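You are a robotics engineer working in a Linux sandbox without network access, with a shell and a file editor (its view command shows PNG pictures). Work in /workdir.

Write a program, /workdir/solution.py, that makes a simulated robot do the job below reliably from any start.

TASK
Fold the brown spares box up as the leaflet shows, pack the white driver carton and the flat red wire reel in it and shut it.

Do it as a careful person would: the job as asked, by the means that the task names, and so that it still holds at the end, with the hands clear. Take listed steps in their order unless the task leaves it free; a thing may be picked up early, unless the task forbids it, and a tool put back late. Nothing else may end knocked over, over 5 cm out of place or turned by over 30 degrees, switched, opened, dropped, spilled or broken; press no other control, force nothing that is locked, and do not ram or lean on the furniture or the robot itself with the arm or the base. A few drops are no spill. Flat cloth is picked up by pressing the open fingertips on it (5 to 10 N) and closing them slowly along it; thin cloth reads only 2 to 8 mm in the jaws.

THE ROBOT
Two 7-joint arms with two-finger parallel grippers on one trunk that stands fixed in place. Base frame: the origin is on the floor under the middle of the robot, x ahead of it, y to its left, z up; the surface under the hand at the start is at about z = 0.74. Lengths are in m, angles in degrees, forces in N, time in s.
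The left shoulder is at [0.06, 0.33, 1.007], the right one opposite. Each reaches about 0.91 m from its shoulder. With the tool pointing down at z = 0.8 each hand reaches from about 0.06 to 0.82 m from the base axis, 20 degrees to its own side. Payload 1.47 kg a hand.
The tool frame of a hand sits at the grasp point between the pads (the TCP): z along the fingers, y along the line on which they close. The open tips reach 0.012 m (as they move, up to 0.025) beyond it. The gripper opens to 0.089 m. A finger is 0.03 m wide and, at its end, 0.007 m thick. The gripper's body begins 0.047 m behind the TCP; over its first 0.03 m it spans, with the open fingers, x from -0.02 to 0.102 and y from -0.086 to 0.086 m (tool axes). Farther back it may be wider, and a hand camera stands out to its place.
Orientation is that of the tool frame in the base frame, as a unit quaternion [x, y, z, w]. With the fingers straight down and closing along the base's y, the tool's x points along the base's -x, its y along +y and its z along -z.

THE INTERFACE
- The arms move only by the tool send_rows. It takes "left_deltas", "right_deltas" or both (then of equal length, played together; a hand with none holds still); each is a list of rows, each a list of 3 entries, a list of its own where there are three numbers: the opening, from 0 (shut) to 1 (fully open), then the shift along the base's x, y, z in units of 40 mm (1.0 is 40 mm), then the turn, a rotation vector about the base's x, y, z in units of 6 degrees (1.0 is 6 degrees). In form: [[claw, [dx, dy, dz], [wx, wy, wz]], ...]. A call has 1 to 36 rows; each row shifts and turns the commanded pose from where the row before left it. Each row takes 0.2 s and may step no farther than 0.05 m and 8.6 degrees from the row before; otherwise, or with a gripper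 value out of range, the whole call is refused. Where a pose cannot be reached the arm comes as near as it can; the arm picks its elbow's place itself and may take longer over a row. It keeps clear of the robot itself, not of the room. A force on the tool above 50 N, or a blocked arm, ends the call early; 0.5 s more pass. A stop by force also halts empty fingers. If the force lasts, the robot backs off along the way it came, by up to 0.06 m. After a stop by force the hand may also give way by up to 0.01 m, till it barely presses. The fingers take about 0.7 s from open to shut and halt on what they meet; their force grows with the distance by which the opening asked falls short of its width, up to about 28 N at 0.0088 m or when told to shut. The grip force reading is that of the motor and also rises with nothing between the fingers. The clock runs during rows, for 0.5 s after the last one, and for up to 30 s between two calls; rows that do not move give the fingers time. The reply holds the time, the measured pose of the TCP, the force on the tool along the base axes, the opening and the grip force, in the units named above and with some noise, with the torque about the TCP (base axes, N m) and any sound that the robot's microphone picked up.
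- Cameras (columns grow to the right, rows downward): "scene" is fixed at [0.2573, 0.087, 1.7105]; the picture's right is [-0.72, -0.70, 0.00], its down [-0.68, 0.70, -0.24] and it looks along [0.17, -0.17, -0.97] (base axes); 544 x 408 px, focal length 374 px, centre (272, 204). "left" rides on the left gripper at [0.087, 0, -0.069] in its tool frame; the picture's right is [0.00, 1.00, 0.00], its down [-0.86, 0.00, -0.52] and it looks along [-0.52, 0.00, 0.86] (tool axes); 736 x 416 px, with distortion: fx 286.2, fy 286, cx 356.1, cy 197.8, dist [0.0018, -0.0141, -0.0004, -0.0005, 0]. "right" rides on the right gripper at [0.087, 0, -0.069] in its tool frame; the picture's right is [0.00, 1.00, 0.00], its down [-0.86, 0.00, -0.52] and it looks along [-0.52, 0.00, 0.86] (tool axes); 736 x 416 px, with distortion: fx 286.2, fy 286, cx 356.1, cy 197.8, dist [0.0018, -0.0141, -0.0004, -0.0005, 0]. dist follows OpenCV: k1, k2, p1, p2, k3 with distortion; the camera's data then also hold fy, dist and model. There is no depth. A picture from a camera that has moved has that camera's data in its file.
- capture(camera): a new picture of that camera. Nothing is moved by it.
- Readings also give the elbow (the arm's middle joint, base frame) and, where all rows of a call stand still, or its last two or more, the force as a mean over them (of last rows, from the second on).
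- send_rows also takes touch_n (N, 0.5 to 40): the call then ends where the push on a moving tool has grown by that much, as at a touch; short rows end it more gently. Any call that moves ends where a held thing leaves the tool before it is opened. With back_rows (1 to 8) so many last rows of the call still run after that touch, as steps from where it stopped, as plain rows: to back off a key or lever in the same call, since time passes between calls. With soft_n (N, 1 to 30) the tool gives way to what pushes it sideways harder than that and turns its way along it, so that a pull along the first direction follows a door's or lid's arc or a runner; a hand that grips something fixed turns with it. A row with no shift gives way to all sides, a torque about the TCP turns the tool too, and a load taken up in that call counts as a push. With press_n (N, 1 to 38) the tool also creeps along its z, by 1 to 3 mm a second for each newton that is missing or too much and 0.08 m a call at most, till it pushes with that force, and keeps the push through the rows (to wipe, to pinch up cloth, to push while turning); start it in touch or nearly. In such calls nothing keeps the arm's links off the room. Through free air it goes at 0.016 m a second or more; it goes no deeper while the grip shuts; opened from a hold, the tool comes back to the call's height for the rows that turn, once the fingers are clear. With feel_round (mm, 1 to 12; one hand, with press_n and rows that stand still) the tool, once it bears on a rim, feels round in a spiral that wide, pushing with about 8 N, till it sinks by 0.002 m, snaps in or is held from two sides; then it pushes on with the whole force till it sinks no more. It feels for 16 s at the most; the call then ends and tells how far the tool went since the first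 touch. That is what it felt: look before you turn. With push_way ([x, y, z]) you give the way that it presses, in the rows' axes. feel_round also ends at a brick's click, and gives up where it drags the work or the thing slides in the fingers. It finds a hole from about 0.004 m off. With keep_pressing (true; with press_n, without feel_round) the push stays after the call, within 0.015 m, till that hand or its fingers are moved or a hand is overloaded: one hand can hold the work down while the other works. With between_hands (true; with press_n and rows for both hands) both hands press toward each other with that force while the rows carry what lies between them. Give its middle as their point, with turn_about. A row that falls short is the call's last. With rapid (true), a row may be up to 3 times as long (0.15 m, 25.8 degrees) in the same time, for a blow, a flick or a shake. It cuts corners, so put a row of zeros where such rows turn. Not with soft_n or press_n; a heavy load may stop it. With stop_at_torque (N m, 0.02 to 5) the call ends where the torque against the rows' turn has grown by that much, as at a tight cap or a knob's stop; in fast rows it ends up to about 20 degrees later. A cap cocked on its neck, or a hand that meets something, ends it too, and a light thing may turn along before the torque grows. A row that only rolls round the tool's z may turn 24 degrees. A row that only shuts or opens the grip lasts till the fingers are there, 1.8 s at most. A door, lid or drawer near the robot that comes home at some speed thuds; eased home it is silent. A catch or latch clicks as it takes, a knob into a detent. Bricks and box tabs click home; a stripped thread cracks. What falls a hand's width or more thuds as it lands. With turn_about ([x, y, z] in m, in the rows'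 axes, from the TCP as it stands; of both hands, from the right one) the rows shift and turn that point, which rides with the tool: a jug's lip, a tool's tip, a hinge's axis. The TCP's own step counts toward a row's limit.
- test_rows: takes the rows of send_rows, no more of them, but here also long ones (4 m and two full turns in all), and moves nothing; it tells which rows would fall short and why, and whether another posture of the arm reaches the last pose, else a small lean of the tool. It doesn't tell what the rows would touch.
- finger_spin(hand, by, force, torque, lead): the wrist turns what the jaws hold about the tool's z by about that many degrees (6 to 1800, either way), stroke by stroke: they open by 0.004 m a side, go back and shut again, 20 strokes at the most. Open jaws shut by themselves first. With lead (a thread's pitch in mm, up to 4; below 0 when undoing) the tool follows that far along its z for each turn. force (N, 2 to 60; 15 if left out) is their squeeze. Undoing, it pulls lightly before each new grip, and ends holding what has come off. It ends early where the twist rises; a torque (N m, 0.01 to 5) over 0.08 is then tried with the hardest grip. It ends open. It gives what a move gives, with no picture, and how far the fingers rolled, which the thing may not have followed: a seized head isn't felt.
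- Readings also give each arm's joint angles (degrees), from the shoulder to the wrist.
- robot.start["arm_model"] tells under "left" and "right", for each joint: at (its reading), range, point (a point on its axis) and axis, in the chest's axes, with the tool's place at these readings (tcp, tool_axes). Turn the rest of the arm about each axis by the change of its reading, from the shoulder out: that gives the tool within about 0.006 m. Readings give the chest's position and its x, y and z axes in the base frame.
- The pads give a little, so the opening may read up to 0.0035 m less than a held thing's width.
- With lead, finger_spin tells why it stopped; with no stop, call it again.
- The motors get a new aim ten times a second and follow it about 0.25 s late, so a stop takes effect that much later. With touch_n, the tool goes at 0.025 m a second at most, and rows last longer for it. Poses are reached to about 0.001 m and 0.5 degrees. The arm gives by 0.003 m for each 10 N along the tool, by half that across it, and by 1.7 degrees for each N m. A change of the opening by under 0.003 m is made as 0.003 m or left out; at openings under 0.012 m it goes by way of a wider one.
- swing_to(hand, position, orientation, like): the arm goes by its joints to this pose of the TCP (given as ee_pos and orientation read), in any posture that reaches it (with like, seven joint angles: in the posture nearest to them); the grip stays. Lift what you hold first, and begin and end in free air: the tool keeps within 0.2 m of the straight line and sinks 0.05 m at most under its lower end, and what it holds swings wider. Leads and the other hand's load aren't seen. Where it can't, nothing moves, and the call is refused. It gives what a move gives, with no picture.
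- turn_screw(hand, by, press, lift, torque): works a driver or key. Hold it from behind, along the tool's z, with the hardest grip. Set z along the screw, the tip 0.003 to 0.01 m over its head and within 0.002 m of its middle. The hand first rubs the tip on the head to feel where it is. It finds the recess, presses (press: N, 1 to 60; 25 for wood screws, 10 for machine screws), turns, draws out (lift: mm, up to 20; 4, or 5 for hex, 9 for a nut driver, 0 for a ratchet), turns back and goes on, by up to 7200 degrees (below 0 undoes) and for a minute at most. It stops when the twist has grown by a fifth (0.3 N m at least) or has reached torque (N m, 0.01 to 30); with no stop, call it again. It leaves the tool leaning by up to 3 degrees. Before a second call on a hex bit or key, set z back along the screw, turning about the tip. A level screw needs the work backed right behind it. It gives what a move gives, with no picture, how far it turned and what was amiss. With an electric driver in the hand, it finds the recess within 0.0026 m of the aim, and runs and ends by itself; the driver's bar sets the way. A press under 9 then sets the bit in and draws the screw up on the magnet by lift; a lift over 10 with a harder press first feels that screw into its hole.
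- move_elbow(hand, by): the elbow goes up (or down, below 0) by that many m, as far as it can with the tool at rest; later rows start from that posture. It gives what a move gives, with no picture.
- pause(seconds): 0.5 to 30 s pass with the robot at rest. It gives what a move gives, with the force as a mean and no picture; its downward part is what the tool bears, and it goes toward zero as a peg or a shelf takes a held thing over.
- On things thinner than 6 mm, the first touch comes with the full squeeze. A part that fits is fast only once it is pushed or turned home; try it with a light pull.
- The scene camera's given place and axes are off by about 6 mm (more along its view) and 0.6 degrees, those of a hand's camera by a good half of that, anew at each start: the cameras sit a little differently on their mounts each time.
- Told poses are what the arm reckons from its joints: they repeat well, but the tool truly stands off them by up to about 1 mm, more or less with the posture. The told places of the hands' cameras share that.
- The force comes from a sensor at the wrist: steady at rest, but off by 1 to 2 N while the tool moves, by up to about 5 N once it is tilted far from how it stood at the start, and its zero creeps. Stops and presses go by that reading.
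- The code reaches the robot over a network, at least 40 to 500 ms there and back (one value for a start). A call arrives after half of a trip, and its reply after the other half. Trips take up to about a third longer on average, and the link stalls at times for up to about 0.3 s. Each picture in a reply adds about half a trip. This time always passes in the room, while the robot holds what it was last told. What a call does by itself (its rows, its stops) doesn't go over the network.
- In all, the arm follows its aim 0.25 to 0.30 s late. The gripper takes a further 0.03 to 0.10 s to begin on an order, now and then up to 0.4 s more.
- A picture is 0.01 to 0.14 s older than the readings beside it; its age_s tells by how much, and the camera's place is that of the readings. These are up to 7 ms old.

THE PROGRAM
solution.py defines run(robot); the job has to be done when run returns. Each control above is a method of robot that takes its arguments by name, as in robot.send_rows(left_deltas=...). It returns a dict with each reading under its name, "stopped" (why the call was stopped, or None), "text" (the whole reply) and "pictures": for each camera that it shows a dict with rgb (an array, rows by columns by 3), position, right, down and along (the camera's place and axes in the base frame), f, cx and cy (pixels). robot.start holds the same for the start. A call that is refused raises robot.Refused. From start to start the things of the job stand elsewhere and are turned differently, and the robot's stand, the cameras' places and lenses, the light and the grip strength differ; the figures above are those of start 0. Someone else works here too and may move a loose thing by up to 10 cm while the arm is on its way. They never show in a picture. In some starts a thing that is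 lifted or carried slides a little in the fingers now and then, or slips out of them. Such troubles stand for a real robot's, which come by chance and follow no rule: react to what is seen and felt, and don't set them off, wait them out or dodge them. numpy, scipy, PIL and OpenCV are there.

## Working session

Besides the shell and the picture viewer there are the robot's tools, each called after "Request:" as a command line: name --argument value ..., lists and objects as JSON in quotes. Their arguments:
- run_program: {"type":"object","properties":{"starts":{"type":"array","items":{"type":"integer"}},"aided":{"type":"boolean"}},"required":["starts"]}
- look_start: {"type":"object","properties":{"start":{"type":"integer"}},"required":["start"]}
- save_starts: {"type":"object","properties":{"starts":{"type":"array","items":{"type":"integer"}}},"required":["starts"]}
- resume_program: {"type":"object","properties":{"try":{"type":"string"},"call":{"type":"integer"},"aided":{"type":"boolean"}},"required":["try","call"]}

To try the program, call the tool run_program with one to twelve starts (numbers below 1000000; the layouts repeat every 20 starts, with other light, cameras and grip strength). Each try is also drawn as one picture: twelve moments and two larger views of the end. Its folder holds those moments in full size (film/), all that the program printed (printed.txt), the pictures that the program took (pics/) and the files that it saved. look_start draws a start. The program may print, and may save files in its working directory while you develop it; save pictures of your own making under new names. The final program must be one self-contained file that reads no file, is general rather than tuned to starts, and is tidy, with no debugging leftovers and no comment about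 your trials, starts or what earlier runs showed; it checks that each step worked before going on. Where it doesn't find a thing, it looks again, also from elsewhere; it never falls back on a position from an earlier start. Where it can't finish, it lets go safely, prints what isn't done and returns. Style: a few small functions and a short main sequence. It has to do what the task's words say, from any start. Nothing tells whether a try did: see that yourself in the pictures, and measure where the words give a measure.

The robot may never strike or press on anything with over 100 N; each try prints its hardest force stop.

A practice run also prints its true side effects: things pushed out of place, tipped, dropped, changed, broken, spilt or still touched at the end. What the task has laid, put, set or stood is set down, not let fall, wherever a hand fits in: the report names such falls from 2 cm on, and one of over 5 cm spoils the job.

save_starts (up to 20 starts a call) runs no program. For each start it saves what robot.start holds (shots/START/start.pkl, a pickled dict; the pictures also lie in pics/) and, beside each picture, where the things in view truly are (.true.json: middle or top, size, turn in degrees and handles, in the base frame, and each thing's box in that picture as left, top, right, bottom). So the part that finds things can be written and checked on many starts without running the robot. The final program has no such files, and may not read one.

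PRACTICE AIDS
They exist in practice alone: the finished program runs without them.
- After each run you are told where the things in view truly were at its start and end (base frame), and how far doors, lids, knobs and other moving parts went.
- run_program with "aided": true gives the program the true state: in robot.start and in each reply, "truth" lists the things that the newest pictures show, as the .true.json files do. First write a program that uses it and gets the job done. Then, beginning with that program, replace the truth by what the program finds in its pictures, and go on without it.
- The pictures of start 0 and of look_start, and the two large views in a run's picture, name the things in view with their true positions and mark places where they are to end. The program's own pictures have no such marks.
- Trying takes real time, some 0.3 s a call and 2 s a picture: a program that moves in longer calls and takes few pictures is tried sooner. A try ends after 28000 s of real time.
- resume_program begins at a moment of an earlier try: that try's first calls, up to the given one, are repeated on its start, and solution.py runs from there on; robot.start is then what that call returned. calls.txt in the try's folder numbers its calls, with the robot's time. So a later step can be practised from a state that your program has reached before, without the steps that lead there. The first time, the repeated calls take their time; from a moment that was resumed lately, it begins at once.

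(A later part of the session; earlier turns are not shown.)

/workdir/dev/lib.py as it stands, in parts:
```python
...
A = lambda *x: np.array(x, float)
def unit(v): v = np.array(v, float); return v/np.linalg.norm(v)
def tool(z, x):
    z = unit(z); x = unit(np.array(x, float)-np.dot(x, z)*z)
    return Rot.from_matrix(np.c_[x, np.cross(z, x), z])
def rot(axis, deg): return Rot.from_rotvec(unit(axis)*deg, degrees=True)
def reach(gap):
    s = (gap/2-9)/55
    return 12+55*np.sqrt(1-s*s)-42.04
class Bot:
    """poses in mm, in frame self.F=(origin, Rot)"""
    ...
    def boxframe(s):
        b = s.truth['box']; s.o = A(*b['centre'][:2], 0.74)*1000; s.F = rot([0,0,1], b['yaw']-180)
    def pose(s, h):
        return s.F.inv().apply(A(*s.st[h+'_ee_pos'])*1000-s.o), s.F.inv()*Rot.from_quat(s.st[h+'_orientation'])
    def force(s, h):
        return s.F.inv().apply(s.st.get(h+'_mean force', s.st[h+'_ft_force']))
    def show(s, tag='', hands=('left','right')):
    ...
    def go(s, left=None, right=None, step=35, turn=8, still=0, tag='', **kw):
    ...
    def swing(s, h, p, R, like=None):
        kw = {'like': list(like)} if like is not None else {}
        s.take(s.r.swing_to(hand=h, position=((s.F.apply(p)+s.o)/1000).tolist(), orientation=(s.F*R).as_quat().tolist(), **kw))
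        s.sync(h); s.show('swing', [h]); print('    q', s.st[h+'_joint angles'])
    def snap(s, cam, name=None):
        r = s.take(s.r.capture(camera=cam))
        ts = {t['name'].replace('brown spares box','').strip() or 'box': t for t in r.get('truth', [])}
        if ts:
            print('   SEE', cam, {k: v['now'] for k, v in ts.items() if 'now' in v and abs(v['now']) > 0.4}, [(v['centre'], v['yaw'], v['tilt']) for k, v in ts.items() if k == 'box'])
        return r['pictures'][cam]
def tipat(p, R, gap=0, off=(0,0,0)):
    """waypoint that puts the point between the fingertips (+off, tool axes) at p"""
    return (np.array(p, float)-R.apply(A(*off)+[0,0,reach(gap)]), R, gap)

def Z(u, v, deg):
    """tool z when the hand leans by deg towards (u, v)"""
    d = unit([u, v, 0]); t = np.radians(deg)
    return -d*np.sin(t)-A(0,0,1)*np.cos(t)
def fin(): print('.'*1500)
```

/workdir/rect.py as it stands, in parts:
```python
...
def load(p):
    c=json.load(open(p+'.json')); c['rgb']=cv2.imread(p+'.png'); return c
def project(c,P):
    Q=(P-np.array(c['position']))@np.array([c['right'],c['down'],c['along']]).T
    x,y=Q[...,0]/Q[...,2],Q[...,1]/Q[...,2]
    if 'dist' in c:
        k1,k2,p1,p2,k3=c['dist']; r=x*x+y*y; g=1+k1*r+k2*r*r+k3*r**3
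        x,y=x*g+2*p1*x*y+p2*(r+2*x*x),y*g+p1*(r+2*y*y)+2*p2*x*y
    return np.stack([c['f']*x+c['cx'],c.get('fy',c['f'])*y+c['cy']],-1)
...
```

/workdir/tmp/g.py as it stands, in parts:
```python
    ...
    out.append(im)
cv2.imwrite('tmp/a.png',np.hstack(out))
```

```bash
cd /workdir; cat $(ls -d runs/* | tail -1)/printed.txt | head -30
```

```text
[5.8] swing | r tip[-164.1  -30.3  131.9] F[ 0.3 -0.  -0.1] g88.7
    q [-18.8, -37.2, 54.7, 150.2, 37.2, 63.5, 109.5]
[11.2] swing | l tip[ 31.6  55.7 130.2] F[-0.1  0.3 -0.1] g88.7
    q [45.4, 30.1, -15.9, 95.2, 44.0, 61.9, 89.3]
[13.5]  | l tip[30.  50.2 14.5] F[ 0.1  0.3 -0.1] g0.0
[15.4]  | l tip[30.6 50.3 10.2] F[-0.4  0.3  1.1] g0.0 STOP stopped in row 5 (left hand): the force on the tool changed by as much as was asked; the c
[17.6]  | l tip[31.7 49.7  9.5] F[-2.1  1.9 11.1] g0.0
[[ 0.  -1.   0.1]
 [-1.   0.   0. ]
 [ 0.  -0.1 -1. ]]
[19.7]  | l tip[31.7 49.6  9.5] F[-2.1  1.8 11. ] g0.0 | r tip[-109.6  -29.8   44.5] F[ 0.2  0.1 -0.5] g88.7
[21.0]  | l tip[31.7 49.6  9.5] F[-2.3  1.8 11.1] g0.0 | r tip[-109.2  -29.3   12.5] F[-0.5  0.  -0.1] g88.7
[23.1]  | l tip[31.7 49.7 10. ] F[-0.3  0.1  2.1] g0.0 | r tip[-109.7  -29.5    4.7] F[-0.7  0.1  0.2] g88.7 STOP stopped in row 6 (right hand): the force on the tool changed by as much as was asked; the 
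z0 0.7258744656136045
[24.6]  | l tip[31.7 49.7 10. ] F[-0.6  0.1  2.1] g0.0 | r tip[-108.7  -30.4    4.9] F[0.2 0.1 0.5] g88.7
[27.4] edge | l tip[31.6 50.   9.9] F[-0.1  0.5  1.3] g0.0 | r tip[-101.6  -30.1    5. ] F[-0.2 -0.   0.2] g88.7 STOP stopped in row 9 (right hand): the force on the tool changed by as much as was asked; the 
u0 -144.78638802695886
[29.0] push | l tip[31.5 49.7 10. ] F[-0.2  0.3  0.9] g0.0 | r tip[-101.8  -30.2    5. ] F[-0.3  0.  -0.1] g88.7
[30.9] lift 5 | l tip[31.5 49.7 10. ] F[-0.5  0.1  0.9] g0.0 | r tip[-100.   -30.     9.7] F[-0.3 -0.2 -0.3] g88.7
[32.9] lift 10 | l tip[31.6 49.7 10. ] F[-0.4  0.1  0.9] g0.0 | r tip[-100.5  -29.7   14. ] F[-0.4 -0.1 -0.2] g88.7
[35.2] lift 20 | l tip[31.5 49.8 10. ] F[-0.4  0.1  0.9] g0.0 | r tip[-97.5 -30.2  23.5] F[-0.1  0.1  0.1] g88.7
[37.5] lift 30 | l tip[31.5 49.7 10. ] F[-0.4  0.1  0.8] g0.0 | r tip[-93.3 -30.   32.3] F[-0.5 -0.3 -0.1] g88.7
   SEE right {} [([0.465, -0.129, 0.741], 169.0, 0)]
[40.6]  | l tip[31.6 49.7 10. ] F[-0.4  0.1  0.9] g0.0 | r tip[-115.7  -30.4   34.5] F[-0.2 -0.3  0. ] g88.7
   SEE right {} [([0.465, -0.129, 0.741], 169.0, 0)]
[44.4]  | l tip[31.5 49.8 10. ] F[-0.4  0.   1.2] g0.0 | r tip[-171.   -30.3   48. ] F[-0.2 -0.5  0. ] g0.0 <<right hand out of reach, approached as far as the arm can: row 12 (row 12: the arm would meet the robot's body; short by 0.003 m and 5.0 degrees)
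[45.5]  | l tip[31.5 49.8 10. ] F[-0.2  0.4  0.8] g0.0 | r tip[-171.2  -30.3   47.5] F[-0.8 -0.3 -0.1] g0.0 <<right hand out of reach, approached as far as the arm can: row 1 (row 1: the arm would meet the robot's body; short by 0.008 m and 5.0 degrees)
[46.6]  | l tip[31.5 49.8 10. ] F[-0.4  0.2  0.7] g0.0 | r tip[-171.2  -30.3   47.5] F[-0.8 -0.2 -0.3] g0.0 <<right hand out of reach, approached as far as the arm can: row 1 (row 1: the arm would meet the robot's body; short by 0.02 m and 2.0 degrees)
[52.7]  | l tip[31.5 49.8 10. ] F[-0.3  0.1  0.8] g0.0 | r tip[-171.2  -30.3   47.5] F[-0.9 -0.3 -0.2] g0.0
z0 47.681360134997796
```

```bash
cd /workdir; cat > dev/e2.py <<'EOF'
def lift(b, RR, gap, off, ths=(5,10,20,30), push=1.0):
    T = lambda u, z: tipat([u,-30,z], RR, gap, off)
    tip = lambda: b.pose('right')[0]+RR.apply(A(*off)+[0,0,reach(gap)])
    b.go(right=[T(-155,40)], still=3)
    b.go(right=[T(-155,8)], still=1)
    b.go(right=[T(-155,-3)], step=2, touch_n=2)
    z0 = tip()[2]; print('z0', z0)
    b.go(right=[T(-155,z0)], still=2)
    b.go(right=[T(-140,z0)], step=1, touch_n=2, tag='edge')
    u0 = tip()[0]+push; print('u0', u0)
    b.go(right=[T(u0,z0)], still=3, tag='push'); b.show()
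    for th in ths:
        t = np.radians(th)
        b.go(right=[T(u0+55*(1-np.cos(t)),z0+55*np.sin(t))], step=2, still=2, tag=f'lift {th}')
    b.snap('right')
    b.go(right=[T(-160,30)], step=4, still=2)
    b.snap('right')
def run(robot):
    b = Bot(robot); b.boxframe()
    RL = tool(Z(0.3,1,30), [0,1,0])
    RR = tool(Z(1,0,5), [0,-1,0])
    b.swing('right', *tipat([-165,-30,120], RR)[:2])
    b.swing('left', *tipat([50,60,120], RL)[:2])
    b.go(left=[tipat([50,60,12], RL)], still=3)
    b.go(left=[(None,None,None)], still=8, press_n=15, keep_pressing=True, push_way=[0,0,-1])
    print(b.st['text'].split('\n')[-2:])
    RR = tool(Z(-1,0,5), [0,-1,0])
    lift(b, RR, 88, (0,44,0))
    b.go(right=[tipat([-175,-30,70], RR)], still=1)
    RR = tool(Z(-1,0,0), [1,0,0])
    b.go(right=[tipat([-175,-30,70], RR)], still=3)
    lift(b, RR, 0, (15,0,0))
    fin()
EOF
sed -i "s/def fin(): print('.'\*1500)/def fin(): print('.'*2500)/" dev/lib.py; ./mk e2
cat > last <<'EOF'
#!/bin/bash
cd /workdir; d=$(ls -d runs/* | sort -V | tail -1); echo $d; grep -v '^\.\.\.' $d/printed.txt | cut -c1-${2:-210} | tail -${1:-60}
EOF
chmod +x last
```

```text
(no output)
```

Request:
run_program --starts '[0]' --aided true

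```text
start 0: the program ran to its end; ended at 67 s after 32 calls; force stops 0; side effects: spares box is still touched; picture: runs/006_start0/film.png
truly, at the start (base frame, m): brown spares box middle [0.463, -0.128, 0.741], turned 169.0 degrees; white driver carton middle [0.403, 0.142, 0.748], turned -105.0 degrees; brown spares box inside top [0.462, -0.13, 0.743], turned 169.0 degrees; flat red wire reel middle [0.507, 0.115, 0.748], turned -106.0 degrees; blue workshop t-shirt middle [0.628, 0.308, 0.784], its own corners (two of the hem, then the upper outer ends) [[0.722, 0.316, 0.744], [0.618, 0.289, 0.742], [0.708, 0.437, 0.752], [0.697, 0.248, 0.741]], the middle of its top edge [0.517, 0.34, 0.744], 12% lying open; brown spares box inner wall middle [0.495, 0.034, 0.741], turned to -0.0 degrees (shut 90.0, open 0.0); brown spares box wall top middle [0.489, 0.005, 0.741], turned to -0.0 degrees (shut 90.0, open 0.0); brown spares box back wall middle [0.443, -0.23, 0.741], turned to -0.0 degrees (shut 90.0, open 0.0); brown spares box right back ear middle [0.326, -0.206, 0.741], turned to 0.0 degrees (shut 90.0, open 0.0); brown spares box lid middle [0.423, -0.327, 0.741], turned to 0.0 degrees (shut 90.0, open 0.0); brown spares box front wall middle [0.483, -0.026, 0.741], turned to -0.0 degrees (shut 90.0, open 0.0); brown spares box right lid wing middle [0.317, -0.31, 0.741], turned to 0.0 degrees (shut 90.0, open 0.0); brown spares box right front ear middle [0.366, -0.004, 0.741], turned to -0.0 degrees (shut 90.0, open 0.0); brown spares box right side middle [0.346, -0.105, 0.741], turned to -0.0 degrees (shut 90.0, open 0.0); brown spares box left back ear middle [0.56, -0.252, 0.741], turned to 0.0 degrees (shut 90.0, open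 0.0); brown spares box left lid wing middle [0.529, -0.352, 0.741], turned to 0.0 degrees (shut 90.0, open 0.0)
truly, at the end (base frame, m): brown spares box middle [0.465, -0.129, 0.741], turned 169.0 degrees; white driver carton middle [0.403, 0.142, 0.748], turned -105.0 degrees; brown spares box inside top [0.464, -0.131, 0.743], turned 169.0 degrees; flat red wire reel middle [0.507, 0.115, 0.748], turned -106.0 degrees; brown spares box front wall middle [0.485, -0.027, 0.741], turned to 0.0 degrees (shut 90.0, open 0.0); brown spares box left front ear middle [0.602, -0.052, 0.742], turned to 0.0 degrees (shut 90.0, open 0.0); brown spares box right side middle [0.348, -0.106, 0.742], turned to 0.0 degrees (shut 90.0, open 0.0); brown spares box wall top middle [0.491, 0.003, 0.742], turned to -0.0 degrees (shut 90.0, open 0.0); brown spares box left side middle [0.581, -0.153, 0.741], turned to 0.0 degrees (shut 90.0, open 0.0); brown spares box right back ear middle [0.328, -0.206, 0.742], turned to -0.0 degrees (shut 90.0, open 0.0); brown spares box inner wall middle [0.497, 0.033, 0.742], turned to -0.0 degrees (shut 90.0, open 0.0); brown spares box right front ear middle [0.368, -0.005, 0.742], turned to 0.0 degrees (shut 90.0, open 0.0); brown spares box back wall middle [0.444, -0.231, 0.742], turned to -0.0 degrees (shut 90.0, open 0.0); brown spares box left back ear middle [0.561, -0.253, 0.742], turned to -0.0 degrees (shut 90.0, open 0.0); brown spares box right lid wing middle [0.318, -0.31, 0.742], turned to 0.0 degrees (shut 90.0, open 0.0); box leaflet middle [0.733, -0.211, 0.873], turned -94.0 degrees
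truly, parts that move: brown spares box inner wall turns from 90 (shut) to 0 (open) degrees: -0 at the start, -0 to -0 on the way, -0 at the end; brown spares box wall top turns from 90 (shut) to 0 (open) degrees: -0 at the start, -0 to -0 on the way, -0 at the end; brown spares box back wall turns from 90 (shut) to 0 (open) degrees: -0 at the start, -0 to -0 on the way, -0 at the end; brown spares box right back ear turns from 90 (shut) to 0 (open) degrees: 0 at the start, 0 to 0 on the way, -0 at the end; brown spares box lid turns from 90 (shut) to 0 (open) degrees: 0 at the start, 0 to 0 on the way, -0 at the end; brown spares box front wall turns from 90 (shut) to 0 (open) degrees: -0 at the start, -0 to -0 on the way, 0 at the end; brown spares box right lid wing turns from 90 (shut) to 0 (open) degrees: 0 at the start, 0 to 0 on the way, 0 at the end; brown spares box right front ear turns from 90 (shut) to 0 (open) degrees: -0 at the start, -0 to 0.1 on the way, 0 at the end
.........................................................................................................................................................................................................................................................................................................................................................................................................................................................................................................................................................................................................................................................................................................................................................................................................................................................................................................................................................................................................................................................................................................................................................................................................................................................................................................................................................................................................................................................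..........................................................................................................................................................................................................................................................................................................................................................................................................................................................................................................................................................................................................................................................................................................................................................................................................................................................................................................................................................................................................................................................................................................................................
```

```bash
cd /workdir; ./last
```

```text
runs/006_start0
[5.8] swing | r tip[-164.   -30.   132.1] F[-0.3  0.1 -0.1] g88.7
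    q [-18.9, -36.9, 54.8, 149.9, 36.9, 63.6, 109.7]
[11.2] swing | l tip[ 51.6  66.  130.2] F[-0.1  0.2  0.2] g88.7
    q [44.3, 33.0, -17.4, 90.9, 44.7, 64.3, 88.5]
[13.5]  | l tip[50.2 59.8 12.5] F[ 0.1  0.3 -0.2] g0.0
[16.1]  | l tip[51.6 58.3  7.4] F[-4.1  2.5 12.6] g0.0
['chest position: [-0.0003, 0.0, 1.0072]', 'chest axes: [[1.0, 0.0, 0.0004], [0.0, 1.0, -0.0001], [-0.0004, 0.0001, 1.0]]']
[18.2]  | r tip[-111.4  -30.2   44.6] F[ 0.4  0.  -0.6] g88.7
[19.5]  | r tip[-111.5  -29.9   12.5] F[-0.2  0.1  0. ] g88.7
[21.7]  | r tip[-110.9  -29.8    4.8] F[ 0.  -0.1  0.4] g88.7 STOP stopped in row 6 (right hand): the force on the tool changed by as much as was asked; the 
z0 0.6258744656136273
[23.1]  | r tip[-111.7  -30.1    4.7] F[-0.2 -0.1  0.3] g88.7
[24.9] edge | r tip[-109.9  -30.     4.8] F[-0.4 -0.2  0.1] g88.7 STOP stopped in row 4 (right hand): the force on the tool changed by as much as was asked; the 
u0 -152.6637807866803
[26.6] push | r tip[-108.8  -29.5    4.7] F[ 0.1 -0.2 -0.1] g88.7
[26.6]  | l tip[52.1 58.2  7.4] F[-4.   2.3 15. ] g0.0 | r tip[-108.8  -29.5    4.7] F[ 0.1 -0.2 -0.1] g88.7
[28.5] lift 5 | r tip[-108.5  -30.     9.6] F[-0.4  0.  -0.1] g88.7
[30.4] lift 10 | r tip[-107.3  -29.7   14.3] F[-0.4  0.  -0.2] g88.7
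[32.7] lift 20 | r tip[-105.5  -29.8   24.2] F[-0.4 -0.1 -0.3] g88.7
[35.0] lift 30 | r tip[-101.1  -30.    32.1] F[-0.3 -0.1  0. ] g88.7
   SEE right {} [([0.464, -0.129, 0.741], 169.0, 0)]
[37.6]  | r tip[-115.7  -29.7   34. ] F[-0.3 -0.3 -0.1] g88.7
   SEE right {} [([0.464, -0.129, 0.741], 169.0, 0)]
[39.8]  | r tip[-175.2  -30.1   70.7] F[-0.3 -0.1  0. ] g0.0
[43.7]  | r tip[-174.2  -29.6   70.1] F[-0.3 -0.1 -0.3] g0.0
[45.4]  | r tip[-169.1  -29.9   39.4] F[ 0.2  0.3 -0.3] g0.0
[46.6]  | r tip[-169.2  -30.1    8. ] F[-0.   0.1  0.1] g0.0
[48.8]  | r tip[-169.1  -29.1    0.6] F[ 0.   0.  -0.1] g0.0 STOP stopped in row 6 (right hand): the force on the tool changed by as much as was asked; the 
z0 0.5813601349979223
[50.3]  | r tip[-170.2  -30.5    0.5] F[-0.1  0.  -0.1] g0.0
[53.2] edge | r tip[-163.   -30.7    0.5] F[-0.2 -0.2  0. ] g0.0 STOP stopped in row 10 (right hand): the force on the tool changed by as much as was asked; the
u0 -146.84643329265447
[54.9] push | r tip[-161.5  -30.2    0.8] F[-0.3 -0.2 -0.2] g0.0
[54.9]  | l tip[52.6 58.1  7.4] F[-2.6  1.6 14.2] g0.0 | r tip[-161.5  -30.2    0.8] F[-0.3 -0.2 -0.2] g0.0
[56.8] lift 5 | r tip[-161.6  -29.6    5. ] F[-0.3 -0.1  0. ] g0.0
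[58.7] lift 10 | r tip[-160.8  -30.3   10.6] F[-0.1 -0.  -0.2] g0.0
[61.0] lift 20 | r tip[-158.4  -29.8   19.4] F[-0.1 -0.1 -0.3] g0.0
[63.2] lift 30 | r tip[-153.7  -30.2   28.5] F[-0.3  0.2 -0.1] g0.0
   SEE right {} [([0.465, -0.129, 0.741], 169.0, 0)]
[66.3]  | r tip[-174.6  -30.4   30.3] F[-0.2  0.1 -0.1] g0.0
   SEE right {} [([0.465, -0.129, 0.741], 169.0, 0)]
```

```bash
cd /workdir; cat > dev/e2.py <<'EOF'
def lift(b, RR, gap, off, ths=(3,6,10,20,30), push=5):
    T = lambda u, z: tipat([u,-30,z], RR, gap, off)
    b.go(right=[T(-152,40)], still=1)
    b.go(right=[T(-152,6)], still=1)
    z0 = 0.2
    b.go(right=[T(-152,z0)], step=2, still=2)
    for u0 in np.arange(-147,-138,1.0):
        b.go(right=[T(u0,z0)], step=1, still=3, tag=f'push {u0}')
        if b.force('right')[0] < -push: break
    b.show()
    for th in ths:
        t = np.radians(th)
        b.go(right=[T(u0+55*(1-np.cos(t)),z0+55*np.sin(t))], step=2, still=2, tag=f'lift {th}')
    b.snap('right')
    b.go(right=[T(-160,30)], step=4, still=2)
    b.snap('right')
def run(robot):
    b = Bot(robot); b.o = A(464,-128.5,740); b.F = rot([0,0,1],-11)
    RR = tool(Z(-1,0,5), [0,-1,0])
    lift(b, RR, 88, (0,44,0))
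    b.go(right=[tipat([-175,-30,70], RR)], still=1)
    RR = tool(Z(-1,0,0), [1,0,0])
    b.go(right=[tipat([-175,-30,70], RR)], still=3)
    lift(b, RR, 0, (15,0,0))
    fin()
EOF
./mk e2
```

```text
(no output)
```

Request:
resume_program --try "006_start0" --call 4 --aided true

```text
start 0: the program ran to its end; ended at 78 s after 34 calls; force stops 0; side effects: spares box is still touched; picture: runs/007_start0/film.png
truly, at the start (base frame, m): brown spares box middle [0.463, -0.128, 0.741], turned 169.0 degrees; white driver carton middle [0.403, 0.142, 0.748], turned -105.0 degrees; brown spares box inside top [0.462, -0.13, 0.743], turned 169.0 degrees; flat red wire reel middle [0.507, 0.115, 0.748], turned -106.0 degrees; blue workshop t-shirt middle [0.628, 0.308, 0.784], its own corners (two of the hem, then the upper outer ends) [[0.722, 0.316, 0.744], [0.618, 0.289, 0.742], [0.708, 0.437, 0.752], [0.697, 0.248, 0.741]], the middle of its top edge [0.517, 0.34, 0.744], 12% lying open; brown spares box inner wall middle [0.495, 0.034, 0.741], turned to -0.0 degrees (shut 90.0, open 0.0); brown spares box wall top middle [0.489, 0.005, 0.741], turned to -0.0 degrees (shut 90.0, open 0.0); brown spares box back wall middle [0.443, -0.23, 0.741], turned to -0.0 degrees (shut 90.0, open 0.0); brown spares box right back ear middle [0.326, -0.206, 0.741], turned to 0.0 degrees (shut 90.0, open 0.0); brown spares box lid middle [0.423, -0.327, 0.741], turned to 0.0 degrees (shut 90.0, open 0.0); brown spares box front wall middle [0.483, -0.026, 0.741], turned to -0.0 degrees (shut 90.0, open 0.0); brown spares box right lid wing middle [0.317, -0.31, 0.741], turned to 0.0 degrees (shut 90.0, open 0.0); brown spares box right front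 ear middle [0.366, -0.004, 0.741], turned to -0.0 degrees (shut 90.0, open 0.0); brown spares box right side middle [0.346, -0.105, 0.741], turned to -0.0 degrees (shut 90.0, open 0.0); brown spares box left back ear middle [0.56, -0.252, 0.741], turned to 0.0 degrees (shut 90.0, open 0.0); brown spares box left lid wing middle [0.529, -0.352, 0.741], turned to 0.0 degrees (shut 90.0, open 0.0)
truly, at the end (base frame, m): brown spares box middle [0.467, -0.131, 0.742], turned 170.0 degrees; white driver carton middle [0.403, 0.142, 0.748], turned -105.0 degrees; brown spares box inside top [0.467, -0.132, 0.743], turned 170.0 degrees; flat red wire reel middle [0.507, 0.115, 0.748], turned -106.0 degrees; brown spares box front wall middle [0.486, -0.028, 0.742], turned to 0.1 degrees (shut 90.0, open 0.0); brown spares box left front ear middle [0.603, -0.051, 0.742], turned to 0.1 degrees (shut 90.0, open 0.0); brown spares box right side middle [0.35, -0.109, 0.742], turned to 0.5 degrees (shut 90.0, open 0.0); brown spares box wall top middle [0.492, 0.002, 0.742], turned to -0.0 degrees (shut 90.0, open 0.0); brown spares box left side middle [0.584, -0.152, 0.742], turned to 0.0 degrees (shut 90.0, open 0.0); brown spares box right back ear middle [0.332, -0.21, 0.742], turned to -0.0 degrees (shut 90.0, open 0.0); brown spares box inner wall middle [0.497, 0.032, 0.742], turned to -0.0 degrees (shut 90.0, open 0.0); brown spares box right front ear middle [0.369, -0.008, 0.742], turned to 0.0 degrees (shut 90.0, open 0.0); brown spares box back wall middle [0.449, -0.233, 0.742], turned to -0.1 degrees (shut 90.0, open 0.0); brown spares box left back ear middle [0.566, -0.253, 0.742], turned to -0.0 degrees (shut 90.0, open 0.0); brown spares box right lid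 wing middle [0.324, -0.315, 0.742], turned to 0.0 degrees (shut 90.0, open 0.0); box leaflet middle [0.733, -0.211, 0.873], turned -94.0 degrees
truly, parts that move: brown spares box inner wall turns from 90 (shut) to 0 (open) degrees: -0 at the start, -0 to -0 on the way, -0 at the end; brown spares box wall top turns from 90 (shut) to 0 (open) degrees: -0 at the start, -0 to -0 on the way, -0 at the end; brown spares box back wall turns from 90 (shut) to 0 (open) degrees: -0 at the start, -0.1 to -0 on the way, -0.1 at the end; brown spares box right back ear turns from 90 (shut) to 0 (open) degrees: 0 at the start, 0 to 0 on the way, -0 at the end; brown spares box lid turns from 90 (shut) to 0 (open) degrees: 0 at the start, 0 to 0.1 on the way, 0.1 at the end; brown spares box front wall turns from 90 (shut) to 0 (open) degrees: -0 at the start, -0 to 0.1 on the way, 0.1 at the end; brown spares box right lid wing turns from 90 (shut) to 0 (open) degrees: 0 at the start, 0 to 0 on the way, 0 at the end; brown spares box right front ear turns from 90 (shut) to 0 (open) degrees: -0 at the start, -0 to 0.1 on the way, 0 at the end
.............................................................................................................................................................................................................................................................................................................................................................................................................................................................................................................................................................................................................................................................................................................................................................................................................................................................................................................................................................................................................................................................................................................................................................................................................................................................................................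......................................................................................................................................................................................................................................................................................................................................................................................................................................................................................................................................................................................................................................................................................................................................................................................................................................................................................................................................................................................................................................................................................................................................................................................................................................................................................................
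```

```bash
cd /workdir; ./last
```

```text
runs/007_start0
[17.8]  | r tip[-108.1  -30.4   44.3] F[-0.2 -0.5 -0.1] g88.7
[19.1]  | r tip[-108.3  -30.2   10.1] F[-0.2 -0.  -0.3] g88.7
[20.9]  | r tip[-107.9  -29.9    4.5] F[-0.4 -0.1 -0. ] g88.7
[23.6] push -147.0 | r tip[-102.7  -29.9    4.6] F[-0.5  0.1 -0.1] g88.7
[25.3] push -146.0 | r tip[-102.3  -30.2    4.2] F[-1.5  0.6  2. ] g88.7
[27.3] push -145.0 | r tip[-102.2  -30.6    4.3] F[-3.1  0.1  1.1] g88.7
[29.1] push -144.0 | r tip[-101.8  -30.9    4.3] F[-4.5 -0.9  1.9] g88.7
[30.8] push -143.0 | r tip[-100.5  -31.3    4.1] F[-5.3 -0.9  2. ] g88.7
[30.8]  | l tip[52.3 58.4  7.5] F[-1.9  1.7 14.1] g0.0 | r tip[-100.5  -31.3    4.1] F[-5.3 -0.9  2. ] g88.7
[32.5] lift 3 | r tip[-99.9 -31.5   6.4] F[-3.2 -1.7 -0.7] g88.7
[34.2] lift 6 | r tip[-99.7 -31.2   8.8] F[-2.9 -1.3 -1.3] g88.7
[35.9] lift 10 | r tip[-98.7 -30.6  13.3] F[-0.1  0.1 -0.1] g88.7
[38.2] lift 20 | r tip[-95.4 -30.2  23. ] F[-0.1 -0.1 -0.1] g88.7
[40.4] lift 30 | r tip[-91.3 -30.7  31.5] F[-0.2 -0.1  0.1] g88.7
   SEE right {'right side': 0.6} [([0.466, -0.13, 0.741], 169.0, 0)]
[43.7]  | r tip[-115.7  -30.    33.6] F[-0.3 -0.  -0.2] g88.7
   SEE right {'right side': 0.6} [([0.466, -0.13, 0.741], 169.0, 0)]
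[45.9]  | r tip[-175.   -30.1   70.2] F[-0.  -0.4 -0.2] g0.0
[49.8]  | r tip[-174.8  -29.8   69.7] F[-0.3 -0.  -0.2] g0.0
[51.1]  | r tip[-166.7  -29.5   39.9] F[-0.3  0.   0. ] g0.0
[52.4]  | r tip[-166.8  -30.     5.6] F[-0.2  0.1 -0.1] g0.0
[54.2]  | r tip[-166.4  -29.6    0.3] F[-0.2 -0.2  0.9] g0.0
[56.7] push -147.0 | r tip[-161.   -29.3    0.4] F[-2.  -0.2  3.9] g0.0
[58.6] push -146.0 | r tip[-160.4  -30.     0.5] F[ 0.  -0.1 -0.1] g0.0
[60.5] push -145.0 | r tip[-159.5  -29.7    0.4] F[-2.1 -0.9  3.7] g0.0
[62.3] push -144.0 | r tip[-159.3  -29.9    0.4] F[-4.  -0.8  3.9] g0.0
[64.0] push -143.0 | r tip[-159.   -30.4    0.3] F[-5.2  0.3  2.7] g0.0
[64.0]  | l tip[52.9 58.6  7.4] F[-0.5  0.9 14.3] g0.0 | r tip[-159.   -30.4    0.3] F[-5.2  0.3  2.7] g0.0
[65.7] lift 3 | r tip[-158.7  -30.9    2. ] F[-2.6 -0.2 -0.7] g0.0
[67.3] lift 6 | r tip[-158.3  -31.1    4.1] F[-3.7 -1.2 -1. ] g0.0
[69.0] lift 10 | r tip[-156.   -30.     9.8] F[-1.1 -0.1 -0.5] g0.0
[71.3] lift 20 | r tip[-153.9  -29.4   18.8] F[-0.3 -0.  -0.1] g0.0
[73.6] lift 30 | r tip[-149.9  -30.5   27.2] F[-0.1 -0.1 -0.1] g0.0
   SEE right {'right side': 0.5} [([0.467, -0.131, 0.742], 170.0, 0)]
[76.9]  | r tip[-174.2  -29.8   29.3] F[-0.3 -0.  -0.1] g0.0
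   SEE right {'right side': 0.5} [([0.467, -0.131, 0.742], 170.0, 0)]
```

```bash
cd /workdir; cat > dev/e2.py <<'EOF'
def run(robot):
    b = Bot(robot); b.o = A(464,-128.5,740); b.F = rot([0,0,1],-11)
    b.go(left=[(None,None,None)], still=8, press_n=30, keep_pressing=True, push_way=[0,0,-1])
    RR = tool(Z(-1,0,0), [1,0,0]); gap = 0; off = (15,0,0)
    T = lambda u, z, R=RR: tipat([u,-10,z], R, gap, off)
    b.go(right=[tipat([-175,-30,70], RR)], still=1)
    b.go(right=[T(-152,6)], still=1)
    z0 = 0.6
    b.go(right=[T(-152,z0)], step=2, still=2)
    for u0 in np.arange(-145,-136,1.0):
        b.go(right=[T(u0,z0)], step=2, still=2, tag=f'push {u0}')
        if b.force('right')[0] < -8: break
    b.show()
    for th in (4,8,12,20,30):
        t = np.radians(th)
        b.go(right=[T(u0+55*(1-np.cos(t))+min(th/6,3),z0+55*np.sin(t)*0.9)], step=3, still=2, tag=f'lift {th}')
        b.snap('right')
    b.go(right=[T(-160,25)], step=4, still=2)
    b.snap('right')
    fin()
EOF
./mk e2
```

```text
(no output)
```

Request:
resume_program --try "006_start0" --call 4 --aided true

```text
start 0: the program ran to its end; ended at 52 s after 23 calls; force stops 0; side effects: spares box is still touched; picture: runs/008_start0/film.png
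truly, at the start (base frame, m): brown spares box middle [0.463, -0.128, 0.741], turned 169.0 degrees; white driver carton middle [0.403, 0.142, 0.748], turned -105.0 degrees; brown spares box inside top [0.462, -0.13, 0.743], turned 169.0 degrees; flat red wire reel middle [0.507, 0.115, 0.748], turned -106.0 degrees; blue workshop t-shirt middle [0.628, 0.308, 0.784], its own corners (two of the hem, then the upper outer ends) [[0.722, 0.316, 0.744], [0.618, 0.289, 0.742], [0.708, 0.437, 0.752], [0.697, 0.248, 0.741]], the middle of its top edge [0.517, 0.34, 0.744], 12% lying open; brown spares box inner wall middle [0.495, 0.034, 0.741], turned to -0.0 degrees (shut 90.0, open 0.0); brown spares box wall top middle [0.489, 0.005, 0.741], turned to -0.0 degrees (shut 90.0, open 0.0); brown spares box back wall middle [0.443, -0.23, 0.741], turned to -0.0 degrees (shut 90.0, open 0.0); brown spares box right back ear middle [0.326, -0.206, 0.741], turned to 0.0 degrees (shut 90.0, open 0.0); brown spares box lid middle [0.423, -0.327, 0.741], turned to 0.0 degrees (shut 90.0, open 0.0); brown spares box front wall middle [0.483, -0.026, 0.741], turned to -0.0 degrees (shut 90.0, open 0.0); brown spares box right lid wing middle [0.317, -0.31, 0.741], turned to 0.0 degrees (shut 90.0, open 0.0); brown spares box right front ear middle [0.366, -0.004, 0.741], turned to -0.0 degrees (shut 90.0, open 0.0); brown spares box right side middle [0.346, -0.105, 0.741], turned to -0.0 degrees (shut 90.0, open 0.0); brown spares box left back ear middle [0.56, -0.252, 0.741], turned to 0.0 degrees (shut 90.0, open 0.0); brown spares box left lid wing middle [0.529, -0.352, 0.741], turned to 0.0 degrees (shut 90.0, open 0.0)
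truly, at the end (base frame, m): brown spares box middle [0.47, -0.132, 0.741], turned 170.0 degrees; white driver carton middle [0.403, 0.142, 0.748], turned -105.0 degrees; brown spares box inside top [0.47, -0.134, 0.743], turned 170.0 degrees; flat red wire reel middle [0.507, 0.115, 0.748], turned -106.0 degrees; brown spares box front wall middle [0.489, -0.03, 0.742], turned to 0.1 degrees (shut 90.0, open 0.0); brown spares box left front ear middle [0.606, -0.053, 0.742], turned to 0.1 degrees (shut 90.0, open 0.0); brown spares box right side middle [0.353, -0.111, 0.742], turned to -0.0 degrees (shut 90.0, open 0.0); brown spares box wall top middle [0.495, 0.001, 0.742], turned to -0.0 degrees (shut 90.0, open 0.0); brown spares box left side middle [0.588, -0.154, 0.742], turned to 0.0 degrees (shut 90.0, open 0.0); brown spares box inner wall middle [0.5, 0.031, 0.742], turned to -0.0 degrees (shut 90.0, open 0.0); brown spares box right back ear middle [0.335, -0.212, 0.742], turned to -0.0 degrees (shut 90.0, open 0.0); brown spares box right front ear middle [0.372, -0.01, 0.742], turned to 0.0 degrees (shut 90.0, open 0.0); brown spares box back wall middle [0.452, -0.235, 0.742], turned to -0.0 degrees (shut 90.0, open 0.0); brown spares box left back ear middle [0.569, -0.255, 0.742], turned to -0.0 degrees (shut 90.0, open 0.0); brown spares box right lid wing middle [0.327, -0.316, 0.742], turned to 0.0 degrees (shut 90.0, open 0.0); box leaflet middle [0.733, -0.211, 0.873], turned -94.0 degrees
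truly, parts that move: brown spares box inner wall turns from 90 (shut) to 0 (open) degrees: -0 at the start, -0 to -0 on the way, -0 at the end; brown spares box wall top turns from 90 (shut) to 0 (open) degrees: -0 at the start, -0 to -0 on the way, -0 at the end; brown spares box back wall turns from 90 (shut) to 0 (open) degrees: -0 at the start, -0 to -0 on the way, -0 at the end; brown spares box right back ear turns from 90 (shut) to 0 (open) degrees: 0 at the start, 0 to 0 on the way, -0 at the end; brown spares box lid turns from 90 (shut) to 0 (open) degrees: 0 at the start, 0 to 0 on the way, 0 at the end; brown spares box front wall turns from 90 (shut) to 0 (open) degrees: -0 at the start, -0 to 0.1 on the way, 0.1 at the end; brown spares box right lid wing turns from 90 (shut) to 0 (open) degrees: 0 at the start, 0 to 0 on the way, 0 at the end; brown spares box right front ear turns from 90 (shut) to 0 (open) degrees: -0 at the start, -0 to 0.1 on the way, 0 at the end
.......................................................................................................................................................................................................................................................................................................................................................................................................................................................................................................................................................................................................................................................................................................................................................................................................................................................................................................................................................................................................................................................................................................................................................................................................................................................................................................................................................................................................................................................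............................................................................................................................................................................................................................................................................................................................................................................................................................................................................................................................................................................................................................................................................................................................................................................................................................................................................................................................................................................................................................................................................................................................................
```

```bash
cd /workdir; ./last
```

```text
runs/008_start0
[18.8]  | l tip[51.8 57.9  7.5] F[-9.7  4.9 28.3] g0.0
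[22.3]  | r tip[-175.2  -30.5   69.3] F[ 0.3 -0.3 -0.2] g0.0
[23.9]  | r tip[-167.   -10.3    6.1] F[-0.3  0.  -0.1] g0.0
[25.8]  | r tip[-167.3  -10.1    0.1] F[-0.1  0.1  0.7] g0.0
[27.9] push -145.0 | r tip[-161.1  -10.6    0.7] F[-0.2  0.1 -0.2] g0.0
[29.3] push -144.0 | r tip[-160.1  -10.3    0.2] F[-2.9 -0.5  2.8] g0.0
[30.8] push -143.0 | r tip[-159.8  -10.5    0.3] F[-4.2  0.5  1.5] g0.0
[32.3] push -142.0 | r tip[-159.7  -10.5    0.3] F[-5.9 -1.1  3.3] g0.0
[33.8] push -141.0 | r tip[-159.3  -10.5    0.4] F[-7.2 -0.5  3.8] g0.0
[35.3] push -140.0 | r tip[-159.1  -10.5    0.4] F[-7.7 -0.5  4.1] g0.0
[36.8] push -139.0 | r tip[-158.3  -10.6    0.4] F[-10.   -1.6   6.2] g0.0
[36.8]  | l tip[54.1 57.6  7.5] F[-5.9  2.8 28.1] g0.0 | r tip[-158.3  -10.6    0.4] F[-10.   -1.6   6.2] g0.0
[38.5] lift 4 | r tip[-157.2  -12.     2.2] F[-6.  -1.8 -0.8] g0.0
   SEE right {'right side': 1.8} [([0.468, -0.131, 0.741], 169.0, 0)]
[40.8] lift 8 | r tip[-156.5  -12.6    4.6] F[-6.9 -2.5 -0.9] g0.0
   SEE right {'right side': 4.3} [([0.469, -0.131, 0.741], 169.0, 0)]
[43.0] lift 12 | r tip[-155.5  -13.     7.6] F[-7.8 -3.2 -1. ] g0.0
   SEE right {'right side': 7.4} [([0.469, -0.132, 0.741], 169.0, 0)]
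[45.3] lift 20 | r tip[-147.9  -10.    17.2] F[-2.7 -0.7 -0.5] g0.0
   SEE right {} [([0.47, -0.132, 0.741], 170.0, 0)]
[47.8] lift 30 | r tip[-143.7  -10.5   25. ] F[-0.4 -0.1 -0.3] g0.0
   SEE right {} [([0.47, -0.132, 0.741], 170.0, 0)]
[51.3]  | r tip[-175.1  -10.5   25.1] F[-0.2 -0.2 -0.4] g0.0
   SEE right {} [([0.47, -0.132, 0.741], 170.0, 0)]
```

```bash
cd /workdir; cat > tmp/t.py <<'EOF'
import sys; sys.path.insert(0,'/workdir')
from rect import *
out=[]
for i in (0,11,19,12,3,17):
    c=load(f'shots/{i}/pics/000_scene'); s=0.5
    Y,X=np.meshgrid(np.arange(600,-800,-1/s),np.arange(1000,0,-1/s))
    P=np.stack([X/1000,Y/1000,0*X+0.74],-1)
    m=project(c,P).astype(np.float32)-0.5
    im=cv2.remap(c['rgb'],m[...,0],m[...,1],cv2.INTER_CUBIC)
    for y in range(500,-800,-100):
        cv2.putText(im,str(y),(int((600-y)*s)-10,12),0,0.4,(0,0,255),1)
        for x in range(100,1000,100): cv2.circle(im,(int((600-y)*s),int((1000-x)*s)),2,(0,0,255),-1)
    for x in range(100,1000,100): cv2.putText(im,str(x),(0,int((1000-x)*s)+4),0,0.4,(0,0,255),1)
    cv2.putText(im,str(i),(660,480),0,0.8,(0,255,255),2)
    out.append(im)
cv2.imwrite('tmp/a.png',np.vstack([np.hstack(out[r*2:r*2+2]) for r in range(3)]))
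EOF
python3 tmp/t.py
```

```text
(no output)
```

View /workdir/tmp/a.png

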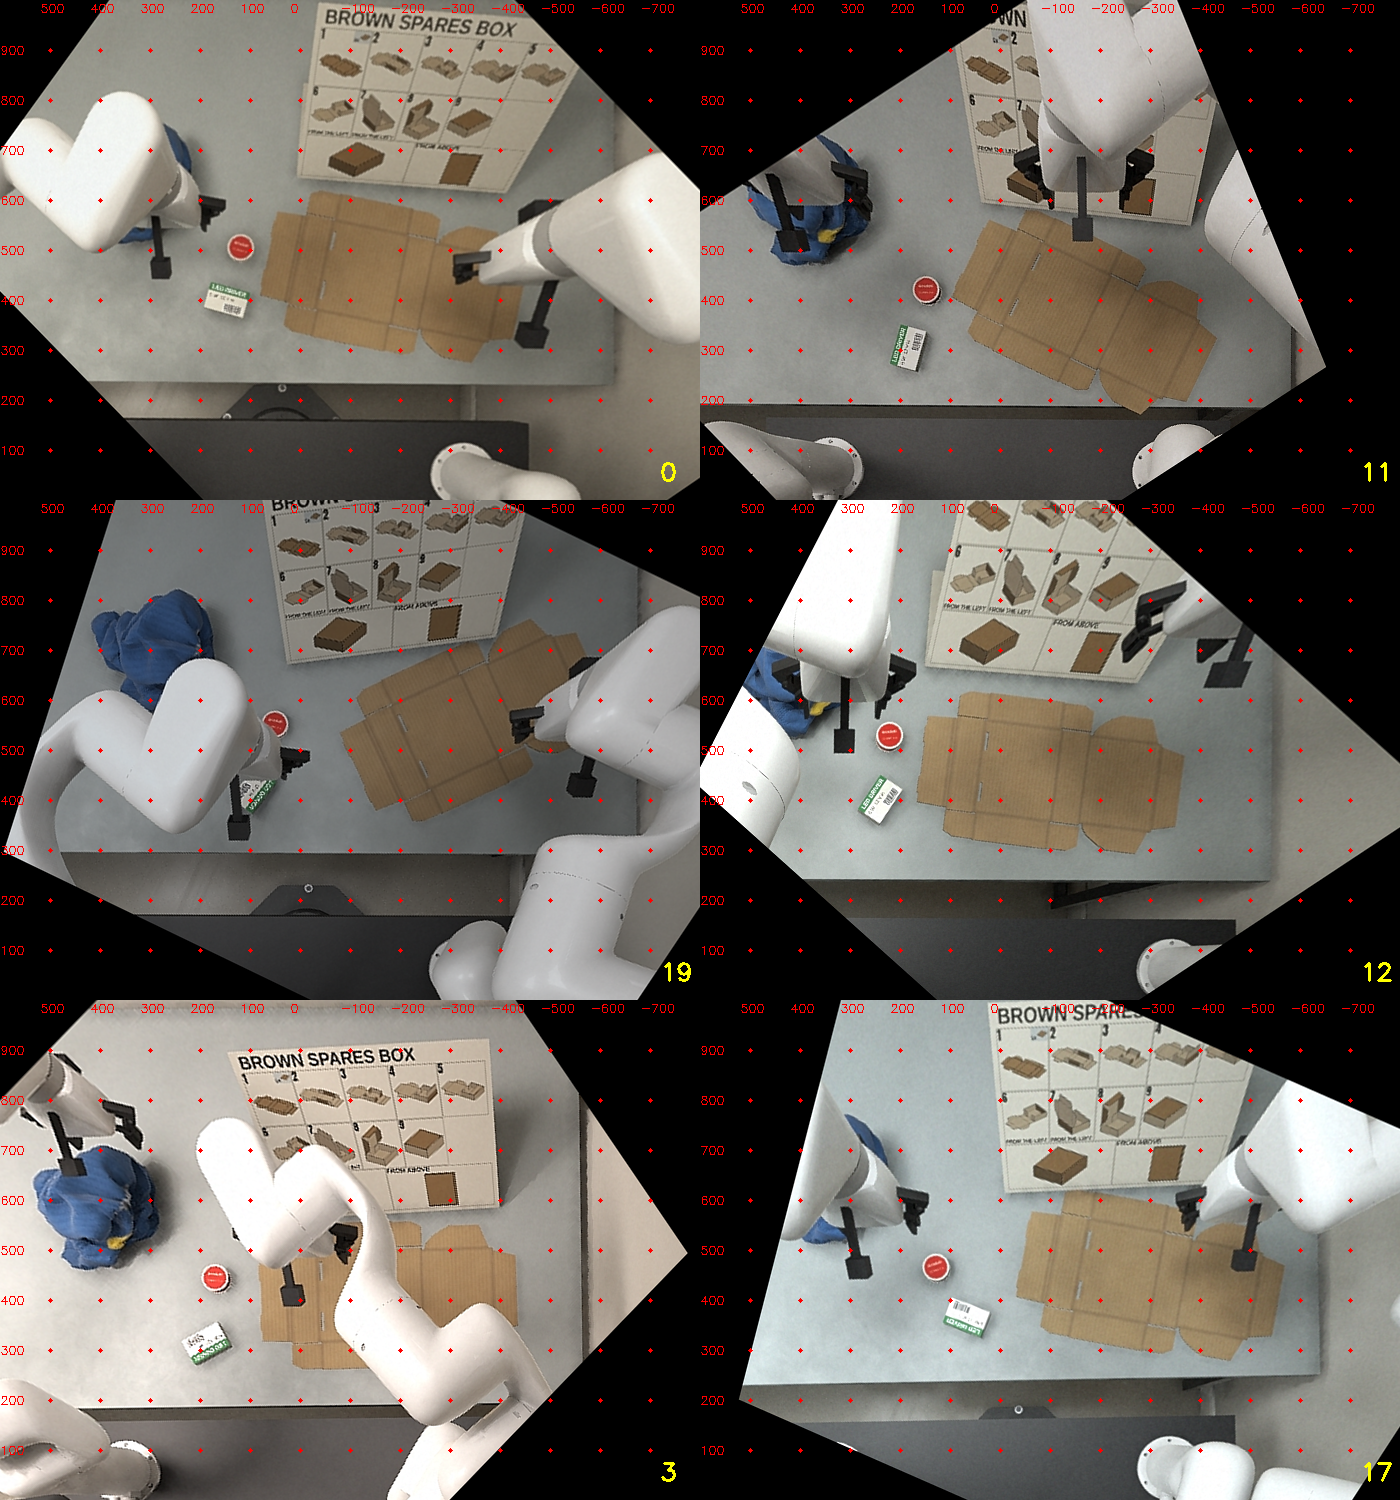

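```bash
cd /workdir; cat > dev/e3.py <<'EOF'
def run(robot):
    b = Bot(robot); b.o = A(0,0,740)
    show = b.show; b.show = lambda *a, **k: None
    h = 'right'
    def probe(R, gap, p0, d, off=(0,0,0), far=25):
        b.go(right=[tipat(p0, R, gap, off)], still=1)
        b.go(right=[tipat(A(*p0)+unit(d)*far, R, gap, off)], step=2, touch_n=4)
        b.go(right=[(b.pose(h)[0]+unit(d)*1.2, None, None)], still=3)
        p, Q = b.pose(h); r = p+Q.apply(A(*off)+[0,0,reach(gap)]), b.force(h)
        b.go(right=[tipat(p0, R, gap, off)])
        return r
    R = tool([0,0,-1],[1,0,0])
    b.swing(h, *tipat([400,-560,100], R)[:2])
    b.go(right=[tipat([400,-560,60], R)], still=3)
    for name, gap, offs, ax, angs in (('narrow',0,(15,0,0),[0,1,0],(0,10,20,45)), ('back',0,(0,-6,0),[1,0,0],(10,20,30,45,55))):
        for a in angs:
            Q = rot(ax, -a if name=='narrow' else a)*R
            o = A(*offs)
            if Q.apply(o)[2] > 0: o = -o
            b.go(right=[tipat([400,-560,30], Q, gap, o)])
            print(name, a, *probe(Q, gap, [400,-560,5], [0,0,-1], o))
            b.go(right=[tipat([400,-560,30], Q, gap, o)])
    b.go(right=[tipat([400,-660,30], R)])
    for name, Q in (('back', R), ('narrow', tool([0,0,-1],[0,-1,0]))):
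        b.go(right=[tipat([400,-670,30], Q)])
        for d in (1,2,3,5,8,12,20,30,38,44,50,56) if name == 'back' else (1,2,3,5,10,30,45,56):
            y = -655-(max(0,d-30)*1.2 if name == 'back' else 5)
            print(name, d, *probe(Q, 0, [400,y,-d], [0,1,0], far=45))
        b.go(right=[tipat([400,-690,30], Q)])
    fin()
EOF
./mk e3
```

```text
(no output)
```

Request:
run_program --starts '[0]'

```text
start 0: the program ran to its end; ended at 206 s after 141 calls; force stops 37, the hardest at 80 N; side effects: none; picture: runs/009_start0/film.png
truly, at the start (base frame, m): brown spares box middle [0.463, -0.128, 0.741], turned 169.0 degrees; white driver carton middle [0.403, 0.142, 0.748], turned -105.0 degrees; brown spares box inside top [0.462, -0.13, 0.743], turned 169.0 degrees; flat red wire reel middle [0.507, 0.115, 0.748], turned -106.0 degrees; blue workshop t-shirt middle [0.628, 0.308, 0.784], its own corners (two of the hem, then the upper outer ends) [[0.722, 0.316, 0.744], [0.618, 0.289, 0.742], [0.708, 0.437, 0.752], [0.697, 0.248, 0.741]], the middle of its top edge [0.517, 0.34, 0.744], 12% lying open; brown spares box inner wall middle [0.495, 0.034, 0.741], turned to -0.0 degrees (shut 90.0, open 0.0); brown spares box wall top middle [0.489, 0.005, 0.741], turned to -0.0 degrees (shut 90.0, open 0.0); brown spares box back wall middle [0.443, -0.23, 0.741], turned to -0.0 degrees (shut 90.0, open 0.0); brown spares box right back ear middle [0.326, -0.206, 0.741], turned to 0.0 degrees (shut 90.0, open 0.0); brown spares box lid middle [0.423, -0.327, 0.741], turned to 0.0 degrees (shut 90.0, open 0.0); brown spares box front wall middle [0.483, -0.026, 0.741], turned to -0.0 degrees (shut 90.0, open 0.0); brown spares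 box right lid wing middle [0.317, -0.31, 0.741], turned to 0.0 degrees (shut 90.0, open 0.0); brown spares box right front ear middle [0.366, -0.004, 0.741], turned to -0.0 degrees (shut 90.0, open 0.0); brown spares box right side middle [0.346, -0.105, 0.741], turned to -0.0 degrees (shut 90.0, open 0.0); brown spares box left back ear middle [0.56, -0.252, 0.741], turned to 0.0 degrees (shut 90.0, open 0.0); brown spares box left lid wing middle [0.529, -0.352, 0.741], turned to 0.0 degrees (shut 90.0, open 0.0)
truly, at the end (base frame, m): brown spares box middle [0.463, -0.128, 0.741], turned 169.0 degrees; white driver carton middle [0.403, 0.142, 0.748], turned -105.0 degrees; brown spares box inside top [0.462, -0.13, 0.743], turned 169.0 degrees; flat red wire reel middle [0.507, 0.115, 0.748], turned -106.0 degrees; brown spares box lid flap middle [0.405, -0.42, 0.741], turned to 0.0 degrees (shut 90.0, open 0.0); brown spares box left lid wing middle [0.529, -0.352, 0.741], turned to 0.0 degrees (shut 90.0, open 0.0); brown spares box lid middle [0.423, -0.327, 0.741], turned to 0.0 degrees (shut 90.0, open 0.0); blue workshop t-shirt middle [0.628, 0.308, 0.784], its own corners (two of the hem, then the upper outer ends) [[0.722, 0.316, 0.744], [0.618, 0.289, 0.742], [0.708, 0.437, 0.752], [0.697, 0.248, 0.741]], the middle of its top edge [0.517, 0.34, 0.744], 12% lying open; brown spares box right lid wing middle [0.317, -0.31, 0.741], turned to 0.0 degrees (shut 90.0, open 0.0); brown spares box inner wall middle [0.495, 0.034, 0.741], turned to -0.0 degrees (shut 90.0, open 0.0); brown spares box wall top middle [0.489, 0.005, 0.741], turned to -0.0 degrees (shut 90.0, open 0.0); brown spares box left back ear middle [0.56, -0.252, 0.741], turned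 to 0.0 degrees (shut 90.0, open 0.0); brown spares box back wall middle [0.443, -0.23, 0.741], turned to -0.0 degrees (shut 90.0, open 0.0); brown spares box front wall middle [0.483, -0.026, 0.741], turned to -0.0 degrees (shut 90.0, open 0.0); brown spares box right front ear middle [0.366, -0.004, 0.741], turned to -0.0 degrees (shut 90.0, open 0.0); brown spares box left front ear middle [0.599, -0.05, 0.741], turned to -0.0 degrees (shut 90.0, open 0.0)
truly, parts that move: brown spares box inner wall turns from 90 (shut) to 0 (open) degrees: -0 at the start, -0 to -0 on the way, -0 at the end; brown spares box wall top turns from 90 (shut) to 0 (open) degrees: -0 at the start, -0 to -0 on the way, -0 at the end; brown spares box back wall turns from 90 (shut) to 0 (open) degrees: -0 at the start, -0 to -0 on the way, -0 at the end; brown spares box right back ear turns from 90 (shut) to 0 (open) degrees: 0 at the start, 0 to 0 on the way, 0 at the end; brown spares box lid turns from 90 (shut) to 0 (open) degrees: 0 at the start, 0 to 0 on the way, 0 at the end; brown spares box front wall turns from 90 (shut) to 0 (open) degrees: -0 at the start, -0 to -0 on the way, -0 at the end; brown spares box right lid wing turns from 90 (shut) to 0 (open) degrees: 0 at the start, 0 to 0 on the way, 0 at the end; brown spares box right front ear turns from 90 (shut) to 0 (open) degrees: -0 at the start, -0 to -0 on the way, -0 at the end
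................................................................................................................................................................................................................................................................................................................................................................................................................................................................................................................................................................................................................................................................................................................................................................................................................................................................................................................................................................................................................................................................................................................................................................................................................................................................................................................................................................................................................................................................................................................................................................................................................................................................................................................................................................................................................................................................................................................................................................................................................................................................................................................................................................................................................................................................................................................................................................................................................................................................................................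...................................................................................................
```

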